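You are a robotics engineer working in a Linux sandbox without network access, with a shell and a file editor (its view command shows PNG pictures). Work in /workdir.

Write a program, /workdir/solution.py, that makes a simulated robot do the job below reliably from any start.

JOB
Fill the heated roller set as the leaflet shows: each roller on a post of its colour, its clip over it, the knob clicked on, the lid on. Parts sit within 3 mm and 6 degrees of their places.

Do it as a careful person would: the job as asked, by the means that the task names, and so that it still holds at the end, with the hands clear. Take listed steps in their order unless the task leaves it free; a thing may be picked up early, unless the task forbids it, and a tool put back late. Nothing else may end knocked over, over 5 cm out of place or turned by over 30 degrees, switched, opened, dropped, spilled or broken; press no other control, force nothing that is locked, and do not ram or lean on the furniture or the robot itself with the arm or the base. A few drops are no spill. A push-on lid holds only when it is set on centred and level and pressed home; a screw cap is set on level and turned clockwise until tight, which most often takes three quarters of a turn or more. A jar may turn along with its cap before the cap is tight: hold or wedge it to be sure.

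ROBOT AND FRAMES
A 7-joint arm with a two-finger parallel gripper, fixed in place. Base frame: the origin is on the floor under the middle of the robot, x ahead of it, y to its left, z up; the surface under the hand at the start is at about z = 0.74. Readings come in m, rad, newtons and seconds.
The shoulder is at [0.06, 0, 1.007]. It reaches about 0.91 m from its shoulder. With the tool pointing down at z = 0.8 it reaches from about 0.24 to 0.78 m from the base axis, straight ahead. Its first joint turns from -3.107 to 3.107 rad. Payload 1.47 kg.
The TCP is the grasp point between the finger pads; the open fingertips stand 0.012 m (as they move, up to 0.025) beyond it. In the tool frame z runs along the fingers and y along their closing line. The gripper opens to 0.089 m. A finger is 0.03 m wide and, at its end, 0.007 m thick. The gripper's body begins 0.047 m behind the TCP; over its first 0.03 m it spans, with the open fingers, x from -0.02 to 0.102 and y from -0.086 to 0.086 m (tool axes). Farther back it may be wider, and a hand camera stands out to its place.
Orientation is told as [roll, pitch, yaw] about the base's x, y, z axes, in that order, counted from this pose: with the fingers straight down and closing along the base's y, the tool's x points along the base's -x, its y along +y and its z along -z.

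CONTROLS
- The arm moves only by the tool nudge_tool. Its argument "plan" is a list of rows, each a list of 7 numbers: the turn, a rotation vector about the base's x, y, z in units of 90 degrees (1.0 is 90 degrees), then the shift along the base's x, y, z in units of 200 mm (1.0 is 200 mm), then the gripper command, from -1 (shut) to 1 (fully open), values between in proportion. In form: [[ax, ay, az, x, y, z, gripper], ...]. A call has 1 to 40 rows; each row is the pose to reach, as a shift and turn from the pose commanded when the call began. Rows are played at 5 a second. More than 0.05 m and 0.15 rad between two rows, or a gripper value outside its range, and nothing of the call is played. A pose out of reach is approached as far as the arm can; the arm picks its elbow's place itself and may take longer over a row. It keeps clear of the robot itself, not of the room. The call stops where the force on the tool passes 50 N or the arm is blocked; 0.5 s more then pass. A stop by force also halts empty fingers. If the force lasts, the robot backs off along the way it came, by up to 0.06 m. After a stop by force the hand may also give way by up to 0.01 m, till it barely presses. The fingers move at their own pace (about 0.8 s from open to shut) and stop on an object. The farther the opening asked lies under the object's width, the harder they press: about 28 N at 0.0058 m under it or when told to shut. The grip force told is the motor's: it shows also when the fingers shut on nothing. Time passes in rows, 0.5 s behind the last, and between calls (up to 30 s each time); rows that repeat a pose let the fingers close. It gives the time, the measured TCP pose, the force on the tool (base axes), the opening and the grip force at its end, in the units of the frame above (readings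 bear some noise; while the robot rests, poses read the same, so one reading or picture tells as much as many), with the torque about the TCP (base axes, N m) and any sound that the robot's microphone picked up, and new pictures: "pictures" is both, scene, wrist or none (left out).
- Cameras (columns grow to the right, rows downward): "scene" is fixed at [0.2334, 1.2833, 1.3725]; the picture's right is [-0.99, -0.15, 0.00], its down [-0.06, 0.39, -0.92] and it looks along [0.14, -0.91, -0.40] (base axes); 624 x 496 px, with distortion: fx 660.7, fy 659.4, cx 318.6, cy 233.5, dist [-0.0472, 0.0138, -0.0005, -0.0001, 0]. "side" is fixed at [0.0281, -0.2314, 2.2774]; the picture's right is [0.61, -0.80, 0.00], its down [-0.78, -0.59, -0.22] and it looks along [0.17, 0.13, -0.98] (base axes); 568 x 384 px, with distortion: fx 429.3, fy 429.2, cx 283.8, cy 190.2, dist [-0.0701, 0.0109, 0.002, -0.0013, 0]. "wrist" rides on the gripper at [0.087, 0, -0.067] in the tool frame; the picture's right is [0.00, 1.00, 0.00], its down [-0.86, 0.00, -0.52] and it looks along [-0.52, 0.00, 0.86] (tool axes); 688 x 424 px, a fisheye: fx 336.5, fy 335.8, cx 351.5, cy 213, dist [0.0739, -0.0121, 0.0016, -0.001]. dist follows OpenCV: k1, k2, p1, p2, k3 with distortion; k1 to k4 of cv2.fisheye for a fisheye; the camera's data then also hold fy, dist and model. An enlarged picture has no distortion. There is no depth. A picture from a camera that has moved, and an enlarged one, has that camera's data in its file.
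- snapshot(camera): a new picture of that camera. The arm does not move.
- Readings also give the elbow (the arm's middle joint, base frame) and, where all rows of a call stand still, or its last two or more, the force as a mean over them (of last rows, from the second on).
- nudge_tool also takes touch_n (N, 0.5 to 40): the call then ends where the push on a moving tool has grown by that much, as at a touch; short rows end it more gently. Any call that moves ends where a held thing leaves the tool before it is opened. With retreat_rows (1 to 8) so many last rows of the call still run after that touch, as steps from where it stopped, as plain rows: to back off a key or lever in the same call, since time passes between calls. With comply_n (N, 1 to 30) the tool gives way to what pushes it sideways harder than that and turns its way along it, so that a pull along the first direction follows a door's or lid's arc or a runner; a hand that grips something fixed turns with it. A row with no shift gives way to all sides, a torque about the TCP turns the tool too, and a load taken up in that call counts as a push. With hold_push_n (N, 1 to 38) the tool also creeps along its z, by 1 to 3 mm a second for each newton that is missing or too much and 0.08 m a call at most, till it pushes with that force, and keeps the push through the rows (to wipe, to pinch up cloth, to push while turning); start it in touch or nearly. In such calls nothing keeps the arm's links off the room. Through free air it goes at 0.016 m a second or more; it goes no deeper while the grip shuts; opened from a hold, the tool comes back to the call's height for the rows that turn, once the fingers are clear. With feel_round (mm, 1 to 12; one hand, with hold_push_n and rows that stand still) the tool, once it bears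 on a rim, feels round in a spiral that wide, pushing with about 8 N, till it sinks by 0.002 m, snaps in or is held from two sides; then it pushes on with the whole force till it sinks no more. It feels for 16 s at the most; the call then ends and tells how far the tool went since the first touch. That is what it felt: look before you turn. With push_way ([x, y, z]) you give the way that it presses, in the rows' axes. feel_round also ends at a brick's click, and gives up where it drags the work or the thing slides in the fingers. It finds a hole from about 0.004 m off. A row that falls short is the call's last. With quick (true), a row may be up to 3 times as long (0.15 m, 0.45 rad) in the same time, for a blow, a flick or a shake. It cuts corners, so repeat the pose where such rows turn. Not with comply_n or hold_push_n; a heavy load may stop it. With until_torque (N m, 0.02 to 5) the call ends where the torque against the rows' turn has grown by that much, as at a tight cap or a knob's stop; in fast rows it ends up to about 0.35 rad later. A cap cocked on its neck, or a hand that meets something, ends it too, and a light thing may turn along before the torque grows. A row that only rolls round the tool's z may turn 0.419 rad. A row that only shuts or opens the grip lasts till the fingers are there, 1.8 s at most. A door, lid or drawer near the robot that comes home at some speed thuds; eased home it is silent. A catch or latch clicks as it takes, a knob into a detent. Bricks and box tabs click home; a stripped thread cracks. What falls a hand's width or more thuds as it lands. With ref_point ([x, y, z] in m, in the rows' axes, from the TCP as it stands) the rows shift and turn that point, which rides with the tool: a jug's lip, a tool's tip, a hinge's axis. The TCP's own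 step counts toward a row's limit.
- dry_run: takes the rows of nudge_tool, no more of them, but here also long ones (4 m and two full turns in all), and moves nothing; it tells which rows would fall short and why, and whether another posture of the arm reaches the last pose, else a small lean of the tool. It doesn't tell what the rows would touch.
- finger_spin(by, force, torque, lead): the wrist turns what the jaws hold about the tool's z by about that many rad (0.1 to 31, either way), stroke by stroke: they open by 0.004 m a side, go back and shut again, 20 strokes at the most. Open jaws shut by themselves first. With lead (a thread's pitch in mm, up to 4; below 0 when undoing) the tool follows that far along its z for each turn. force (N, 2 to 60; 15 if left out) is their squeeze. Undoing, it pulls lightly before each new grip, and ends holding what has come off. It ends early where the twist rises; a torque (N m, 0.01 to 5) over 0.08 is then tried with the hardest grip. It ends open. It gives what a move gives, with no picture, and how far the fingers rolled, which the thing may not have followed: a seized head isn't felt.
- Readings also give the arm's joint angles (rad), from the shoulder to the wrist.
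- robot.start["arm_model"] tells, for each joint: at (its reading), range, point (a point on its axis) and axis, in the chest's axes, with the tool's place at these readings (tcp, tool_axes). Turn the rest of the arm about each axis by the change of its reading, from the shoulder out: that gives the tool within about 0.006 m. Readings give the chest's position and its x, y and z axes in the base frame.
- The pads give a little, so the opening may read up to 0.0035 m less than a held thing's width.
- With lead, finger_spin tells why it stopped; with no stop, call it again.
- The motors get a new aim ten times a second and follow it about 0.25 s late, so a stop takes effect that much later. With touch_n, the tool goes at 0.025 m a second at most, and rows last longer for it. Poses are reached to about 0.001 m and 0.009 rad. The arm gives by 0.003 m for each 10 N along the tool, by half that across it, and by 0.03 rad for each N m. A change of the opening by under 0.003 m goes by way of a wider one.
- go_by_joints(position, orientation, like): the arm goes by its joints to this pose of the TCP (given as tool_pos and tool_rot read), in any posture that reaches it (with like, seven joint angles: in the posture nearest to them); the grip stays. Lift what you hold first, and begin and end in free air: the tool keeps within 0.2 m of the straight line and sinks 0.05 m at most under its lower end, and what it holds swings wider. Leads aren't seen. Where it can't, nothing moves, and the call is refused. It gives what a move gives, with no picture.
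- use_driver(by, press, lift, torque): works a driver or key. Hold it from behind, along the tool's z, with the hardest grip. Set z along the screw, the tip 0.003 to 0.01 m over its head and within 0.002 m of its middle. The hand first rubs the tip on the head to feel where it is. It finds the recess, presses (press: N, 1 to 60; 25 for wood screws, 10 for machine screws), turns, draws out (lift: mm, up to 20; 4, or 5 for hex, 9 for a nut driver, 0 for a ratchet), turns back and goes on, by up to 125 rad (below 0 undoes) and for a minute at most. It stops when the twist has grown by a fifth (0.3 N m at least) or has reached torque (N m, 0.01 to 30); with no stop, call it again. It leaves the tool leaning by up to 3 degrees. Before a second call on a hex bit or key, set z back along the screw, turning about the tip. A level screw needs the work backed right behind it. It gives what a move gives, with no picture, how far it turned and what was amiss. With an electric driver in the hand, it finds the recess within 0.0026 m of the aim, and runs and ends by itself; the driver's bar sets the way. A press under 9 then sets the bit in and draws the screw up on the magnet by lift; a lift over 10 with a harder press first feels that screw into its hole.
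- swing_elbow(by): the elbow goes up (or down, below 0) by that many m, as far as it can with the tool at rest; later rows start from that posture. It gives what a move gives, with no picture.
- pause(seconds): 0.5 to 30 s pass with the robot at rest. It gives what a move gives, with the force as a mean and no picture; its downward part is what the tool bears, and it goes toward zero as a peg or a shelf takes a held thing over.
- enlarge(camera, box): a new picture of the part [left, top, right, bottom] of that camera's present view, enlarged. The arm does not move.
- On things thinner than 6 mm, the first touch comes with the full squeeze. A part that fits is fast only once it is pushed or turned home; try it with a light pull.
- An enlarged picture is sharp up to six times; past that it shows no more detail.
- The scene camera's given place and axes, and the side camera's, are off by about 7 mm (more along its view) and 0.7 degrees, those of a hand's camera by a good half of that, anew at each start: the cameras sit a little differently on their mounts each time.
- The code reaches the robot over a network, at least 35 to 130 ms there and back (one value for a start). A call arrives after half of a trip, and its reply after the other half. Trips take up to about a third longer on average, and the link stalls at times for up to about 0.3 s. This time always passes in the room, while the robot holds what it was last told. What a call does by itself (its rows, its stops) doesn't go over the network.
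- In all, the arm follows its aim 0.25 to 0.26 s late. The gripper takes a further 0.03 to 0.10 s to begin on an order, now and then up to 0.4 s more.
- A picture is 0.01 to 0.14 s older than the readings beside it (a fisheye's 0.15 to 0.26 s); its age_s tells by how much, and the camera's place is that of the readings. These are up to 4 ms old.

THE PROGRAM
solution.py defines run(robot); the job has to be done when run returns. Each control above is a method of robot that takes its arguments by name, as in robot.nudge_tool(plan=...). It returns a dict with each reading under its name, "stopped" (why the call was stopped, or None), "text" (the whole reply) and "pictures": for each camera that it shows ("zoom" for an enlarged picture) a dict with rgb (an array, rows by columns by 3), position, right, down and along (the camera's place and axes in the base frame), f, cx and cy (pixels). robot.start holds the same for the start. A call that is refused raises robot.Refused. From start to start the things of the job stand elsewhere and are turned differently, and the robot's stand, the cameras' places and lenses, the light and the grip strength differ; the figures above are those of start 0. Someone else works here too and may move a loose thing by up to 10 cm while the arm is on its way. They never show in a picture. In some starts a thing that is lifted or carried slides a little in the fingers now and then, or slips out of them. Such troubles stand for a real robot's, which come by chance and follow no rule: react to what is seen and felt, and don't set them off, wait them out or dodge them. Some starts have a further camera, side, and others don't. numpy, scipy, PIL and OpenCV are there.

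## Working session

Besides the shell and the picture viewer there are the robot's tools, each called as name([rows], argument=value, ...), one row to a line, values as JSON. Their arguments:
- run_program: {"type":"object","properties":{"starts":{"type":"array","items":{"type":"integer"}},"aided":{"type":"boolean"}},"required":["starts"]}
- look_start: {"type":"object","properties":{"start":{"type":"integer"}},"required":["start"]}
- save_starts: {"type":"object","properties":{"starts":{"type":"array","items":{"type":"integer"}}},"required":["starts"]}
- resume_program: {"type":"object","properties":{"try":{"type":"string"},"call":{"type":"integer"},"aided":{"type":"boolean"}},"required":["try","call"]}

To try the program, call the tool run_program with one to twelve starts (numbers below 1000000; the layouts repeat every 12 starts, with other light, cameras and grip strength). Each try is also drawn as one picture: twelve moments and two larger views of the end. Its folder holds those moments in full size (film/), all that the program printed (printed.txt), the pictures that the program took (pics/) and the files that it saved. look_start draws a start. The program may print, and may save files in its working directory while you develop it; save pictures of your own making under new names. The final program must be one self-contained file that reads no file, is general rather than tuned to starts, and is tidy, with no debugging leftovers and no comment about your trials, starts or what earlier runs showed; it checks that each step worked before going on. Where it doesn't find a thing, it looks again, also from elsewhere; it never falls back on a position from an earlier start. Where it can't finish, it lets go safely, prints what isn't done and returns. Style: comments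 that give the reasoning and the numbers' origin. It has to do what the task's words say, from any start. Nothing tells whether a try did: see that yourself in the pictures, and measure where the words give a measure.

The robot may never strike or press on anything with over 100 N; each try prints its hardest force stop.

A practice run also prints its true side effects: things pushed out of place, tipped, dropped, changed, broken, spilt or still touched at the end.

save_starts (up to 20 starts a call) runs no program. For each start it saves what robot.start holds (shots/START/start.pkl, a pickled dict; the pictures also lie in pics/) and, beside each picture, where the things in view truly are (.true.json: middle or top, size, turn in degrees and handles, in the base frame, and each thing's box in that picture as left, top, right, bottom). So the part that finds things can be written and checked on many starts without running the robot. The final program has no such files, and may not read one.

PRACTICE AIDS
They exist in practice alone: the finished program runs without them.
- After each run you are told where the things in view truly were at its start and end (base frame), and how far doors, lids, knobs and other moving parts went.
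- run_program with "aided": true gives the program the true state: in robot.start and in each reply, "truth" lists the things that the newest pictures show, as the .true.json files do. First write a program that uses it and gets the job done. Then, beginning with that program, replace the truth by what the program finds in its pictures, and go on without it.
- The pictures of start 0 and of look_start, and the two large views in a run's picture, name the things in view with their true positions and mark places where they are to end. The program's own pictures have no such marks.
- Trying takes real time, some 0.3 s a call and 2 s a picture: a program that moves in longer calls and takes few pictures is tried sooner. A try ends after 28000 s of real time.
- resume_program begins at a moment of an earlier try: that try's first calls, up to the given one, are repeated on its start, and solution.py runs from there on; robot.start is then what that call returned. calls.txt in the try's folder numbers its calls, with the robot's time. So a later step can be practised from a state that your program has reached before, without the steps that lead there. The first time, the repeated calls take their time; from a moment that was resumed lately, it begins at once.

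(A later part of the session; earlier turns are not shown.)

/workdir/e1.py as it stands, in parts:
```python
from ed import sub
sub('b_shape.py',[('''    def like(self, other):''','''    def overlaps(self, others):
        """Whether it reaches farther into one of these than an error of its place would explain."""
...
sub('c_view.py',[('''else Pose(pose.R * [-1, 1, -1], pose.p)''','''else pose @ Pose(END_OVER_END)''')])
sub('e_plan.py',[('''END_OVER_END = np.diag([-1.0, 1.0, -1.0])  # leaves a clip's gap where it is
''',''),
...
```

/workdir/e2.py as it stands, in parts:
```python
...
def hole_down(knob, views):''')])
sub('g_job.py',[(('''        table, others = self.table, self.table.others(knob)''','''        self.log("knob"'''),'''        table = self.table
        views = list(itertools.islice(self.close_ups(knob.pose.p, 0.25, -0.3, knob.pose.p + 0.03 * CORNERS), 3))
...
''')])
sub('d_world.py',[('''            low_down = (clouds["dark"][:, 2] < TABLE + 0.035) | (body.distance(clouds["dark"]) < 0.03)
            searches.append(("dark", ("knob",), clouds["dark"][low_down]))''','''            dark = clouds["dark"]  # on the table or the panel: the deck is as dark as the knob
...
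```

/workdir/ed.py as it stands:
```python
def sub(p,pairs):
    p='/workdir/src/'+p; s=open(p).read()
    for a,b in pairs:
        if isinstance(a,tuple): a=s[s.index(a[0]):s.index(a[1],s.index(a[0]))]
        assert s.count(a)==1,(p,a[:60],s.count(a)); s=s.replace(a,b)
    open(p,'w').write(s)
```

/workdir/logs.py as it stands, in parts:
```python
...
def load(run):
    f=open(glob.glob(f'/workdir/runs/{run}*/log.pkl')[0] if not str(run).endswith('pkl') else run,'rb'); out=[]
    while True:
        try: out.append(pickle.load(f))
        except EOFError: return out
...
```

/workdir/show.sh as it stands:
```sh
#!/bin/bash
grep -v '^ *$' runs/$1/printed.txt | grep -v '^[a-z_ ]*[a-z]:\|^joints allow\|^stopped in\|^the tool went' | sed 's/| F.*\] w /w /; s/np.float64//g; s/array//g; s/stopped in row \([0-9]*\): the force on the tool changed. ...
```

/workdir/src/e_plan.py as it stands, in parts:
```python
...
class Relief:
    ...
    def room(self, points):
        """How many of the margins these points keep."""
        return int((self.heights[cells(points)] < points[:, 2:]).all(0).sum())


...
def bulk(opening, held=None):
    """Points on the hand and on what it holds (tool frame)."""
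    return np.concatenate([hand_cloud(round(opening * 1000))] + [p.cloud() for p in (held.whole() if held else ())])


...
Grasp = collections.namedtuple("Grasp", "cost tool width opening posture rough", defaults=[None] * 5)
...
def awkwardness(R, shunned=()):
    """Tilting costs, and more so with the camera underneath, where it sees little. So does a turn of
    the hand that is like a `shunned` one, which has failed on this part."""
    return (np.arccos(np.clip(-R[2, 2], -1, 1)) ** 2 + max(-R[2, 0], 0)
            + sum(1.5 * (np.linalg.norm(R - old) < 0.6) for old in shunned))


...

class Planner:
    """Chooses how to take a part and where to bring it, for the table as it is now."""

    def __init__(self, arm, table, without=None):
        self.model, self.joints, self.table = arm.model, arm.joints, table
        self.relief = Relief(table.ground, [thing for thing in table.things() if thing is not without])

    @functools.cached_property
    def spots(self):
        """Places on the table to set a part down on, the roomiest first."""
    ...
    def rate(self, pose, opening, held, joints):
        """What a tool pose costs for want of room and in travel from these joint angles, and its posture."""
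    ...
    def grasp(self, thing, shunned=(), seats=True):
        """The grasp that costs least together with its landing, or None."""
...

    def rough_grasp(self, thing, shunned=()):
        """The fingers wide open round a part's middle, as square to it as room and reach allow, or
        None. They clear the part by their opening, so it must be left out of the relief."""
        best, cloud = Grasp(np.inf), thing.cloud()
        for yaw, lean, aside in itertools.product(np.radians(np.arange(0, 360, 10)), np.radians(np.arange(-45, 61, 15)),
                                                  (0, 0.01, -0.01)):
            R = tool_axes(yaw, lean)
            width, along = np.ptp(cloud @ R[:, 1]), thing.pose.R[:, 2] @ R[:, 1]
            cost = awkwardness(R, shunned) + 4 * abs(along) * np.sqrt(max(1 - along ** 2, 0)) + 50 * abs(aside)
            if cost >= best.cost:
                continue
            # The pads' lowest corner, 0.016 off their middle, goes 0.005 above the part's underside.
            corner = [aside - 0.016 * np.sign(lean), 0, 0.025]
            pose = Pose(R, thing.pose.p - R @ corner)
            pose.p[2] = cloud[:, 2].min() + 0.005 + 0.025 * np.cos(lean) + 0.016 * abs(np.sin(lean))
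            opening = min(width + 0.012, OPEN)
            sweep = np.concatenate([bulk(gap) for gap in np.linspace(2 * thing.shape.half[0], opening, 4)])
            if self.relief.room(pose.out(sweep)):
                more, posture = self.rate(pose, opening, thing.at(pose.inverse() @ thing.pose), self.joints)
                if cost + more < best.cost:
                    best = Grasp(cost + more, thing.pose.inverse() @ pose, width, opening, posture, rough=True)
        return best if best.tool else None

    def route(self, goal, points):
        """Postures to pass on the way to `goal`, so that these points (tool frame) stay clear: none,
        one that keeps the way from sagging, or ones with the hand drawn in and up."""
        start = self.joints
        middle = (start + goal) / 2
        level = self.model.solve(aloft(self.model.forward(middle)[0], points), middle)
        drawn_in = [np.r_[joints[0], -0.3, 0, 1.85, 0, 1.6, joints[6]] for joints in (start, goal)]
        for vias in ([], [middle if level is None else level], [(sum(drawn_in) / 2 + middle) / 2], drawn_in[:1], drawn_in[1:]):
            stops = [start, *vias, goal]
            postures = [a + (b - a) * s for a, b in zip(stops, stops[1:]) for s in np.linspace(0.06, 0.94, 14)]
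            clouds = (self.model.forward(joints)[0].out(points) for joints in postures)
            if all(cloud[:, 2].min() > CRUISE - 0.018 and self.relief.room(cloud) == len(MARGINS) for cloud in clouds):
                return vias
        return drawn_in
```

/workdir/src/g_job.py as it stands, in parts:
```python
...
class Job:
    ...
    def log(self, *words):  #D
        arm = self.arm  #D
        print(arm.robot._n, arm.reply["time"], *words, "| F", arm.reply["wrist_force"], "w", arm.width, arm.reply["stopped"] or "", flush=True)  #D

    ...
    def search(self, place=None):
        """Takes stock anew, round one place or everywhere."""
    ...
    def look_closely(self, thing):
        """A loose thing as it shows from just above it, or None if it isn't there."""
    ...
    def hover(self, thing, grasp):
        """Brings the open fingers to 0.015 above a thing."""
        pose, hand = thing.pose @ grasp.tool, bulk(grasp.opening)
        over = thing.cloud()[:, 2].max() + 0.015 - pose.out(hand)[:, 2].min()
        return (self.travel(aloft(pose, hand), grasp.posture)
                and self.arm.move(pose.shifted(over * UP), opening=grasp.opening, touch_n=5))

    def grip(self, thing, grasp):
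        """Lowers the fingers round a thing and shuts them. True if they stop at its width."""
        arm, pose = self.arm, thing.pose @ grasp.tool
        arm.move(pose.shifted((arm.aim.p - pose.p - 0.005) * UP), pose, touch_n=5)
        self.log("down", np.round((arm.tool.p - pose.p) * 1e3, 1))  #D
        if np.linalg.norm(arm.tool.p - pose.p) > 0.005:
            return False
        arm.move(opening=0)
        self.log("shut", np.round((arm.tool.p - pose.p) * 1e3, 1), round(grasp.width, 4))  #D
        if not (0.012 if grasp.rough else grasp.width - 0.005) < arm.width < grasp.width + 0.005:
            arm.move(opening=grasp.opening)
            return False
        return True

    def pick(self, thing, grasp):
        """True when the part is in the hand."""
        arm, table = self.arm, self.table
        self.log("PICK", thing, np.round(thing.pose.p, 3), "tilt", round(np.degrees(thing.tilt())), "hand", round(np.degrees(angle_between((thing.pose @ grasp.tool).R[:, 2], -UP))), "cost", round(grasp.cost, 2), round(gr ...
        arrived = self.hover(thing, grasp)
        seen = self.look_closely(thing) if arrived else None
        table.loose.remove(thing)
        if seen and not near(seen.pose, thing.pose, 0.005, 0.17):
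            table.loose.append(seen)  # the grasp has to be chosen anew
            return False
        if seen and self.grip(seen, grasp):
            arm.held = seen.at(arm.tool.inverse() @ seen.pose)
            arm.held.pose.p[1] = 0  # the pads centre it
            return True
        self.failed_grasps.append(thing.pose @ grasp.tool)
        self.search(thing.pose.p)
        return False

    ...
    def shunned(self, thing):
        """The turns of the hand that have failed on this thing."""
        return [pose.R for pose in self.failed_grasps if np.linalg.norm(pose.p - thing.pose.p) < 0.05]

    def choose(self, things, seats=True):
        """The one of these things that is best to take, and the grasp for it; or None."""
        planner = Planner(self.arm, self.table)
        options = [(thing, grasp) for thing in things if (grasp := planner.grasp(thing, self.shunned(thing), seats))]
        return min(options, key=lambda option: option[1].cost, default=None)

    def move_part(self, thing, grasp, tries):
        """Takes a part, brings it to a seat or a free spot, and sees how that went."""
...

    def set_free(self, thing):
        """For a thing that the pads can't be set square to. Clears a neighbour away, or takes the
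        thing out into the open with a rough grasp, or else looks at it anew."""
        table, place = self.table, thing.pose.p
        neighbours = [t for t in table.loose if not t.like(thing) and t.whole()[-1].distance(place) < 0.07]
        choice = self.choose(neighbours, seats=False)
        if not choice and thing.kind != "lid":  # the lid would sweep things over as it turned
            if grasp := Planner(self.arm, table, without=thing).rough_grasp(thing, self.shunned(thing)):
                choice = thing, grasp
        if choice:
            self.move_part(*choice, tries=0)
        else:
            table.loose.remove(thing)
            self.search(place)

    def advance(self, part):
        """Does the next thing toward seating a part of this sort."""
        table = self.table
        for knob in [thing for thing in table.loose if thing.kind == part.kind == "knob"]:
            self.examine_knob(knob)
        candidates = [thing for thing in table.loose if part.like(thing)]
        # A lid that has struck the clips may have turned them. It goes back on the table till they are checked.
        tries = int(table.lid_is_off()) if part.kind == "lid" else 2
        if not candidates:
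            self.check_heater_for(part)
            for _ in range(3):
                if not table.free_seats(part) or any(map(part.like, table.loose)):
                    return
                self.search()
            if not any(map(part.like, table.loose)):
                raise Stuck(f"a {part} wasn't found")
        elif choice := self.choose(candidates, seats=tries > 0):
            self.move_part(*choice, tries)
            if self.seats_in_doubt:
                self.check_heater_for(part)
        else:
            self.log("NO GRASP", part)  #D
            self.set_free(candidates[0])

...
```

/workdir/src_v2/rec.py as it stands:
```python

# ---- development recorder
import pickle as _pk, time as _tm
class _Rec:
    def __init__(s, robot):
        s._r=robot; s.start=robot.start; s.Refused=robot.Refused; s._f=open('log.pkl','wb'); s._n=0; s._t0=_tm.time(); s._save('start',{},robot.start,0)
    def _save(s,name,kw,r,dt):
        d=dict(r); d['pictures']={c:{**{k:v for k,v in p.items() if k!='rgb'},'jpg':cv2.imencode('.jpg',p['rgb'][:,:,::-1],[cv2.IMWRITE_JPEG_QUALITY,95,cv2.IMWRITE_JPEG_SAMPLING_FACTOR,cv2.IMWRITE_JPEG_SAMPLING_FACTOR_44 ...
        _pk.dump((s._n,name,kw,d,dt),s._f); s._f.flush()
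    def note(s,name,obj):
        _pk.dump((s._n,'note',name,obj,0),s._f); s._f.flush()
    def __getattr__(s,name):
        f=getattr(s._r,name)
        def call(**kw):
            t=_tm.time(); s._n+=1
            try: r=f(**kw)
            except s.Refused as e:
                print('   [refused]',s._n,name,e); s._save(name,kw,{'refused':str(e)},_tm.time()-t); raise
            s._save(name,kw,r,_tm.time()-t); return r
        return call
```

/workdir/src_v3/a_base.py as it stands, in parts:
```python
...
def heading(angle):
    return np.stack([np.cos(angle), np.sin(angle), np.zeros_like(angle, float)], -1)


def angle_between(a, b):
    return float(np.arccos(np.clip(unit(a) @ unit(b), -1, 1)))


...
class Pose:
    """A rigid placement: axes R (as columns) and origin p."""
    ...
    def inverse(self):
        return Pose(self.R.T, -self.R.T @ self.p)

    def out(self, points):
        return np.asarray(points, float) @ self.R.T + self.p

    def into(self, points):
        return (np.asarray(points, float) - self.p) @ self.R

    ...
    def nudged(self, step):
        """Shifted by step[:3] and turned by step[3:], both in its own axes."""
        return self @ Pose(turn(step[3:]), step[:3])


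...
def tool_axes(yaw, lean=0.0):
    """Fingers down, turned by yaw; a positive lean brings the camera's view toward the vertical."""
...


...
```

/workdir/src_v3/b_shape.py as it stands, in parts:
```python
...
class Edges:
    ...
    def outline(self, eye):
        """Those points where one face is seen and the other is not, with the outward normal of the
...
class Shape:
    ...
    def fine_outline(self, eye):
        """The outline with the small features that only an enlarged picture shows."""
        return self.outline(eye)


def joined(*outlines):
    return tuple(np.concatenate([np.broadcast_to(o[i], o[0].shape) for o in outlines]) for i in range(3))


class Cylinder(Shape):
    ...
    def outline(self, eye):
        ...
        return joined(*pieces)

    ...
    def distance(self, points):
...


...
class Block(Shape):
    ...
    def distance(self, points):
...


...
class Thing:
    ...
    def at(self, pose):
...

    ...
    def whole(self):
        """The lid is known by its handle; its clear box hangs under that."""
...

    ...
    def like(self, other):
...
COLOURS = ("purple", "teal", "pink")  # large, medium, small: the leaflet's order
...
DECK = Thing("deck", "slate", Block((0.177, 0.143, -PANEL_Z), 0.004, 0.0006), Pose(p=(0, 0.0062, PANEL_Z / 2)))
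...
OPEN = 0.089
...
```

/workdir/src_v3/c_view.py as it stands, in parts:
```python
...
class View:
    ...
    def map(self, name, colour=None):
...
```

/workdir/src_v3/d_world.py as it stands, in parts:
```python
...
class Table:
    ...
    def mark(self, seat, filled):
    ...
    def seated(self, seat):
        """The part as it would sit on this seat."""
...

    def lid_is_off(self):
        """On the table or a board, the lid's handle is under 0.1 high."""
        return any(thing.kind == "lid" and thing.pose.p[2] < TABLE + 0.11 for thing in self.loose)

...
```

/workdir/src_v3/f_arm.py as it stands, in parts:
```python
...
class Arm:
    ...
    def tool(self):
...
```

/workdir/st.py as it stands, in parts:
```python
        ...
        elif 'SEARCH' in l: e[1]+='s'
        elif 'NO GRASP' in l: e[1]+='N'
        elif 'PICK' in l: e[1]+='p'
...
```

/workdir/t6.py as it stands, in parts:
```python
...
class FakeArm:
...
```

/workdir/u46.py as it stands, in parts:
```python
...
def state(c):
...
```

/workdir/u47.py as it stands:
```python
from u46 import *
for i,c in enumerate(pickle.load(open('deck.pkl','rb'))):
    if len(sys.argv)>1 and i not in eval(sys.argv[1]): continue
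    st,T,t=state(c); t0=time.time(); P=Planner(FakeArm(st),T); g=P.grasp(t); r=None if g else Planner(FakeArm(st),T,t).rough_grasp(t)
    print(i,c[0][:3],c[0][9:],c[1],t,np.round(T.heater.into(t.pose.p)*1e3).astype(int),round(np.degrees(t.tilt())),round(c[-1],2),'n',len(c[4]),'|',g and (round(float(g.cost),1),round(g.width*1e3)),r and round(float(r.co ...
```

View /workdir/v/a.png

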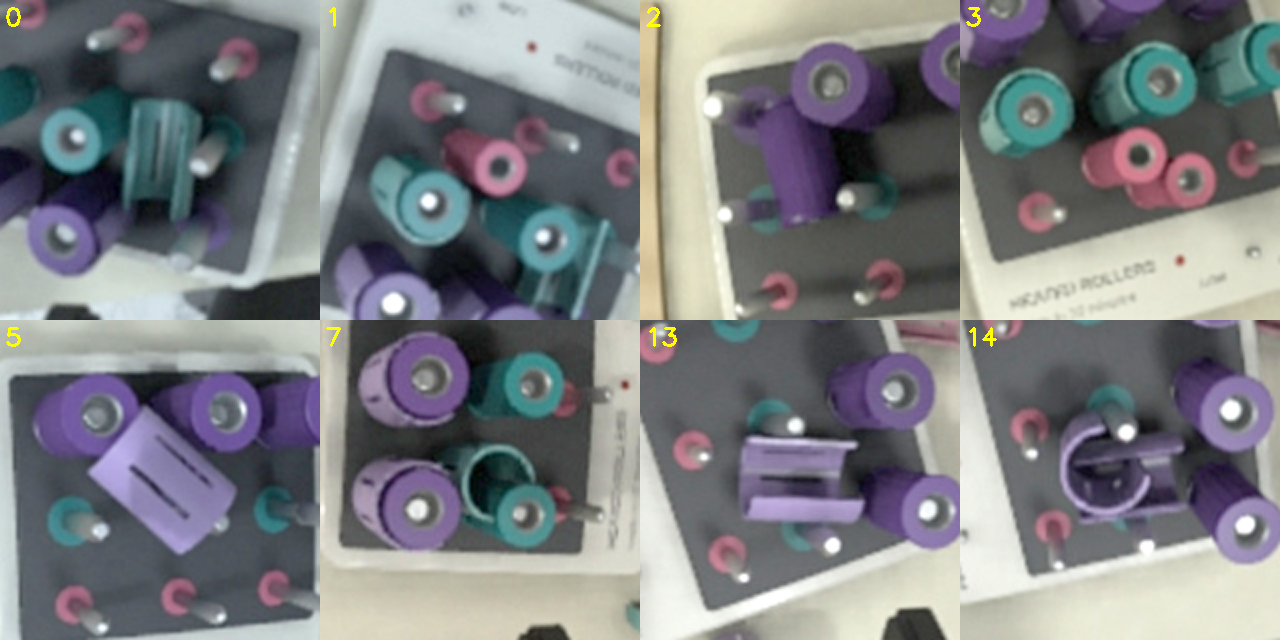

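```bash
cd /workdir && export OMP_NUM_THREADS=1 OPENBLAS_NUM_THREADS=1 && python - <<'E'
from ed import sub
sub('e_plan.py',[
(('    def rough_grasp(self','    def route(self'),'''    def rough_grasp(self, thing, shunned=()):
        """The best of the rough grasps that room and reach allow, or None. They clear the part by
        their opening, so it must be left out of the relief; nothing else may be between the fingers."""
        best = Grasp(np.inf)
        for cost, pose, width in sorted(rough_grasps(thing, shunned), key=lambda option: option[0]):
            for tight, gap in ((0.0, 0.012), (1.0, 0.005)):
                opening = min(width + gap, OPEN)
                if cost + tight < best.cost and all(self.relief.room(pose.out(bulk(shutting)))
                                                    for shutting in np.linspace(opening, thing.shape.least_width(), 4)):
                    more, posture = self.rate(pose, opening, thing.at(pose.inverse() @ thing.pose), self.joints)
                    if cost + tight + more < best.cost:
                        best = Grasp(cost + tight + more, thing.pose.inverse() @ pose, width, opening, posture, rough=True)
        return best if best.tool else None

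'''),
('''class Planner:
''','''def rough_grasps(thing, shunned):
    """Cost, tool pose and width for every way to get the pads round a part at all: askew to it, off
    its middle, or on no more than its top 6 mm, which on a roller is over the posts' tops."""
    cloud = thing.cloud()
    heights = np.linspace(cloud[:, 2].min() + 0.005, cloud[:, 2].max() - 0.006, 6)
    for yaw, lean in itertools.product(np.radians(np.arange(0, 360, 10)), np.radians(np.arange(-45, 61, 15))):
        R = tool_axes(yaw, lean)
        cost = awkwardness(R, shunned) + 2 * abs(np.sin(2 * angle_between(thing.pose.R[:, 2], R[:, 1])))
        corner = np.array([-0.016 * np.sign(lean), 0, 0.025])  # the pads' lowest one
        for height, aside in itertools.product(heights, (0, 0.006, -0.006, 0.012, -0.012, 0.02, -0.02)):
            pose = Pose(R, np.r_[thing.pose.p[:2], height] + aside * heading(yaw) - R @ corner)
            x, y, z = pose.into(cloud).T
            between, pinched = y[(np.abs(x) < 0.017) & (z < 0.026)], y[(np.abs(x) < 0.013) & (np.abs(z - 0.003) < 0.0165)]
            if len(pinched) and np.ptp(pinched) > 1.9 * thing.shape.radius:  # a mere cap of it would squirt out
                yield (cost + 50 * abs(aside) + 15 / len(pinched),
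                       pose.nudged([0, (between.min() + between.max()) / 2, 0, 0, 0, 0]), np.ptp(between))


class Planner:
'''),
('without=None','without=()'),('if thing is not without]','if thing not in without]'),
])
sub('b_shape.py',[('''        return self.outline(eye)


def joined''','''        return self.outline(eye)

    def least_width(self):
        return np.ptp(self.cloud, axis=0).min()


def joined''')])
sub('g_job.py',[('''        if not (0.012 if grasp.rough else grasp.width - 0.005) < arm.width < grasp.width + 0.005:
''','''        least = thing.shape.least_width() if grasp.rough else grasp.width
        if not least - 0.005 < arm.width < grasp.width + 0.005:
''')])
E
sed -i 's/Planner(FakeArm(st),T,t)/Planner(FakeArm(st),T,[t])/' u44.py u45.py u47.py
cat > u49.py <<'E'
from u46 import *
def d(t,g):
    if not g: return None
    P=t.pose@g.tool; l=P.into(t.pose.p)
    return 'c%.1f w%d gap%d lean%d skew%d x%d z%d'%(g.cost,g.width*1e3,(g.opening-g.width)*1e3+.5,np.degrees(np.arccos(-P.R[2,2]*.99999)),np.degrees(np.arcsin(abs(g.tool.R[2,1])*.99999)),l[0]*1e3,l[2]*1e3)
C=pickle.load(open('deck.pkl','rb'))
for i in eval(sys.argv[1]):
    st,T,t=state(C[i]); t0=time.time(); r=Planner(FakeArm(st),T,[t]).rough_grasp(t); print(i,t,d(t,r),round(time.time()-t0,1))
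    for a in T.assembly:
        if a.kind=='roller' and a.distance(t.cloud()).min()<0.025:
            gone=[b for b in T.assembly if b.colour in COLOURS and np.linalg.norm((b.pose.p-a.pose.p)[:2])<0.001]
            g=Planner(FakeArm(st),T,gone).grasp(t,seats=False); top=Planner(FakeArm(st),T).grasp(gone[-1],seats=False)
            print('     -',gone[-1],np.round(T.heater.into(a.pose.p)[0],2),'removable',bool(top),g and round(float(g.cost),1),d(t,Planner(FakeArm(st),T,gone+[t]).rough_grasp(t)))
E
timeout 550 python u49.py 0,1,2,3,5,7,13
```

```text
0 teal clip c6.6 w45 gap5 lean0 skew58 x-20 z24 3.8
     - purple clip 0.0 removable True 11.7 c2.3 w60 gap12 lean0 skew81 x0 z11
     - teal roller 0.0 removable True None c6.6 w45 gap5 lean0 skew58 x-20 z24
1 pink roller c1.6 w23 gap12 lean0 skew0 x0 z50 1.6
     - teal roller 0.0 removable True 4.5 c1.6 w23 gap12 lean0 skew0 x0 z50
     - teal clip 0.06 removable True 4.5 c1.5 w23 gap12 lean0 skew0 x0 z50
2 purple roller None 3.1
     - purple roller 0.0 removable True 13.4 c1.1 w67 gap12 lean0 skew79 x0 z11
3 pink roller None 3.8
     - teal clip -0.06 removable True None c2.8 w23 gap12 lean15 skew0 x-19 z39
     - teal clip -0.0 removable True 4.5 c1.6 w23 gap12 lean0 skew0 x0 z50
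     - pink roller -0.0 removable True None c2.7 w23 gap12 lean0 skew0 x0 z50
5 purple clip c2.8 w59 gap12 lean15 skew43 x16 z28 2.2
     - purple roller -0.06 removable True None c0.9 w58 gap12 lean0 skew81 x0 z35
     - purple roller 0.0 removable True 7.0 c2.1 w42 gap12 lean15 skew4 x-32 z8
7 teal clip None 2.7
     - purple clip -0.06 removable True 6.3 None
     - purple clip -0.0 removable True None None
     - teal roller -0.06 removable True None c3.3 w35 gap5 lean15 skew0 x-22 z27
     - teal roller 0.0 removable True 8.5 None
13 purple clip c5.8 w53 gap5 lean0 skew58 x5 z32 3.0
     - purple roller 0.0 removable True None c4.1 w69 gap5 lean0 skew58 x0 z20
     - purple roller 0.06 removable True 10.6 c2.4 w63 gap12 lean0 skew78 x0 z26
```

```bash
cd /workdir && export OMP_NUM_THREADS=1 OPENBLAS_NUM_THREADS=1 && grep -n "def pick" -A22 src/g_job.py | grep -v '#D' | head -12 && python - <<'E'
from ed import sub
sub('e_plan.py',[('without=()','without=None'),('if thing not in without]','if thing is not without]')])
sub('d_world.py',[('''    def lid_is_off(self):''','''    def strays(self):
        """The rollers and clips that have fallen onto the deck and stayed there."""
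        return [thing for thing in self.loose if thing.colour in COLOURS
                and DECK.distance(self.heater.into(thing.pose.p) * [1, 1, 0]) < 0.01]

    def neighbours(self, thing):
        """The parts within 0.05 of a thing that could be lifted away, the nearest first."""
        uppermost = {tuple(t.pose.p[:2].round(3)): t for t in self.assembly if t.colour in COLOURS}
        gaps = {t: t.whole()[-1].distance(thing.cloud()).min() for t in [*self.loose, *uppermost.values()] if t is not thing}
        return sorted((t for t in gaps if gaps[t] < 0.05), key=gaps.get)

    def take_away(self, thing):
        """Strikes a part off, whether loose or seated."""
        if thing in self.loose:
            self.loose.remove(thing)
        else:
            self.mark(min(filter(thing.like, self.filled), key=lambda seat: self.seated(seat).distance(thing.pose.p)), False)

    def lid_is_off(self):''')])
sub('g_job.py',[
('''        arrived = self.hover(thing, grasp)
        seen = self.look_closely(thing) if arrived else None
        table.loose.remove(thing)
''','''        seen = self.hover(thing, grasp) and (self.look_closely(thing) if thing in table.loose else thing)
        table.take_away(thing)
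'''),
(('    def set_free(self','    def advance(self'),'''    def set_free(self, thing):
        """Takes a thing that the pads can't be set square to out into the open with a rough grasp. If
        that is much askew and cramped too (a cost over 4), a neighbour is cleared away first."""
        table, grasp = self.table, None
        if thing.kind != "lid":  # the lid would sweep things over as it turned
            grasp = Planner(self.arm, table, without=thing).rough_grasp(thing, self.shunned(thing))
        self.log("ROUGH", grasp and round(grasp.cost, 1))  #D
        if not grasp or grasp.cost > 4:
            for neighbour in table.neighbours(thing):
                if choice := self.choose([neighbour], seats=False):
                    return self.move_part(*choice, tries=0)
        if grasp:
            return self.move_part(thing, grasp, tries=0)
        table.loose.remove(thing)
        return self.search(thing.pose.p)

'''),
('''        candidates = [thing for thing in table.loose if part.like(thing)]
''','''        # A stray on the deck may block a seat, so it goes first: to a seat if it is its turn, else to the table.
        candidates = table.strays()[:1] or [thing for thing in table.loose if part.like(thing)]
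'''),
('''if part.kind == "lid" else 2
''','''if part.kind == "lid" else 2 * all(map(part.like, candidates))
'''),
])
E
sed -i 's/Planner(FakeArm(st),T,\[t\])/Planner(FakeArm(st),T,t)/' u44.py u45.py u47.py
sed -i "s/elif 'NO GRASP' in l: e\[1\]+='N'/elif 'ROUGH' in l: e[1]+='N' if 'None' in l else 'R'/" st.py
./build.sh src/x4.py; python u44.py | tail -3;  (timeout 550 python u45.py 0 > /tmp/a0.txt 2>&1 &  timeout 550 python u45.py 1 > /tmp/a1.txt 2>&1; wait); cat /tmp/a0.txt /tmp/a1.txt | sed 's/np.float64//g; s/\[.*\]//'
```

```text
216:    def pick(self, thing, grasp):
217-        """True when the part is in the hand."""
218-        arm, table = self.arm, self.table
220-        arrived = self.hover(thing, grasp)
221-        seen = self.look_closely(thing) if arrived else None
222-        table.loose.remove(thing)
223-        if seen and not near(seen.pose, thing.pose, 0.005, 0.17):
224-            table.loose.append(seen)  # the grasp has to be chosen anew
225-            return False
226-        if seen and self.grip(seen, grasp):
227-            arm.held = seen.at(arm.tool.inverse() @ seen.pose)
228-            arm.held.pose.p[1] = 0  # the pads centre it
1.5887655322474248 0.04251359929726986 0.05451359929726986 [[ 0.43  0.5   0.75]
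 [ 0.25 -0.87  0.43]
 [ 0.87  0.   -0.5 ]] [0.27 0.8  0.77] 3.00000000000002
0 19 purple clip 0.32  ((0.64), (0.059), 85, 0) 0.5
0 37 teal clip 0.36  ((1.16), (0.038), 5, 0) 0.6
2 18 pink roller 0.56  ((1.21), (0.065), 78, 0) 0.7
4 14 pink roller 0.72  ((0.88), (0.063), 88, 30) 0.7
4 27 pink clip 0.85  ((4.89), (0.039), 28, 45) 4.8
4 32 pink clip 0.85  ((3.02), (0.061), 49, 45) 4.0
10 13 pink clip 0.69  ((1.71), (0.059), 81, 0) 0.7
240
1 15 pink clip 0.47  ((0.19), (0.056), 90, 0) 0.5
1 34 teal clip 0.73  None 3.7
3 25 pink roller 0.85  ((2.02), (0.025), 6, 60) 2.2
7 0 pink clip 0.38  ((1.97), (0.035), 13, 0) 0.8
7 20 purple clip 0.75  ((0.76), (0.058), 87, 30) 0.5
9 5 pink roller 0.27  ((0.61), (0.063), 88, 0) 0.5
9 10 pink clip 0.73  ((1.64), (0.056), 90, 45) 0.7
11 22 pink roller 0.65  ((0.55), (0.064), 86, 0) 0.4
11 34 pink roller 0.64  ((0.64), (0.063), 89, 0) 0.5
11 35 pink roller 0.52  ((0.42), (0.062), 89, 0) 0.5
240
```

```bash
cd /workdir && ls && wc -l src/*.py solution.py final_v1.py && cat build.sh && cat src/x4.py
```

```text
b1.py
b1x.py
b2.py
b3.py
b4.py
b5.py
build.sh
cal.pkl
cal0.py
cal_wrist.pkl
cal_zoom.pkl
calls.py
d1.sh
deck.pkl
dev.py
e1.py
e2.py
ed.py
ev.sh
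exp1.py
final_v1.py
g.py
ln.sh
logs.py
mk.py
mkres.py
mkres2.py
mont.py
old_ring.py
pics
runs
shots
show.sh
solution.py
src
src_v1
src_v2
src_v3
st.py
start0
sum.sh
t1.py
t2.py
t3.py
t4.py
t5.py
t6.py
t7.py
t8.py
t9.py
tab0.pkl
tab1.pkl
tab10.pkl
tab11.pkl
tab2.pkl
tab3.pkl
tab4.pkl
tab5.pkl
tab6.pkl
tab7.pkl
tab8.pkl
tab9.pkl
u1.py
u10.py
u11.py
u12.py
u13.py
u14.py
u15.py
u16.py
u17.py
u18.py
u19.py
u2.py
u20.py
u21.py
u22.py
u23.py
u24.py
u25.py
u26.py
u27.py
u28.py
u29.py
u3.py
u30.py
u31.py
u32.py
u33.py
u34.py
u35.py
u36.py
u37.py
u38.py
u39.py
u4.py
u40.py
u41.py
u42.py
u43.py
u44.py
u45.py
u46.py
u47.py
u48.py
u49.py
u5.py
u6.py
u7.py
u8.py
u9.py
v
   153 src/a_base.py
   320 src/b_shape.py
   532 src/c_view.py
   263 src/d_world.py
   310 src/e_plan.py
   121 src/f_arm.py
   489 src/g_job.py
    20 src/rec.py
    36 src/x1.py
    30 src/x2.py
    24 src/x3.py
    33 src/x4.py
    30 src/x9.py
  2241 solution.py
  2082 final_v1.py
  6684 total
#!/bin/bash
cd /workdir
if [ "$1" = final ]; then cat src/[a-k]_*.py | grep -v '#D$' > solution.py; else cat src/[a-k]_*.py src/rec.py $1 > solution.py; fi
python -c "import solution"

# ---- practice harness: lets go of parts on the way, to exercise the recovery
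class _Clumsy(Job):
    def __init__(s, robot):
        super().__init__(robot); s.dice=np.random.default_rng(int(abs(robot.start['pictures']['wrist']['rgb'].sum())%100000)); s.given_up=set(); s.last=False
    def to_do(s): return [q for q in super().to_do() if q not in s.given_up]
    def check_rows(s): return True
    def carry_to(s, landing):
        arm=s.arm
        if landing.seat and not s.last and s.dice.random()<0.6:
            s.last=True
            above=aloft(landing.pose@arm.held.pose.inverse(),bulk(arm.width,arm.held)); back=arm.aim.p-above.p; back[2]=0
            if s.dice.random()<0.75:
                pose=above.shifted(unit(back)*min(s.dice.uniform(0.02,0.16),np.linalg.norm(back)))
                s.travel(pose,landing.posture); way=-unit(back)*0.03
            else: way=0.03*UP
            s.log('LETTING FALL',arm.held)
            arm.held=None; arm.move(arm.aim.shifted(way),opening=arm.width+0.012,speed=0.1)
            raise Dropped
        return super().carry_to(landing)
    def seat_part(s,goal):
        ok=super().seat_part(goal); s.last=s.last and not ok; return ok
def run(robot):
    job=_Clumsy(_Rec(robot))
    for _ in range(6):
        try: job.work(); break
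        except Stuck as e:
            job.log('GIVEN UP',e); seat=job.to_do()[0]; job.last=False
            job.given_up|={q for q in SEATS if np.allclose(q.pose.p[:2],seat.pose.p[:2])}
            job.get_to_know=lambda:None
        except Exception:
            import traceback; print('Error',traceback.format_exc()); break
    job.finish(); print('done; given up',[str(q) for q in job.given_up]); print(' '*3000)
```

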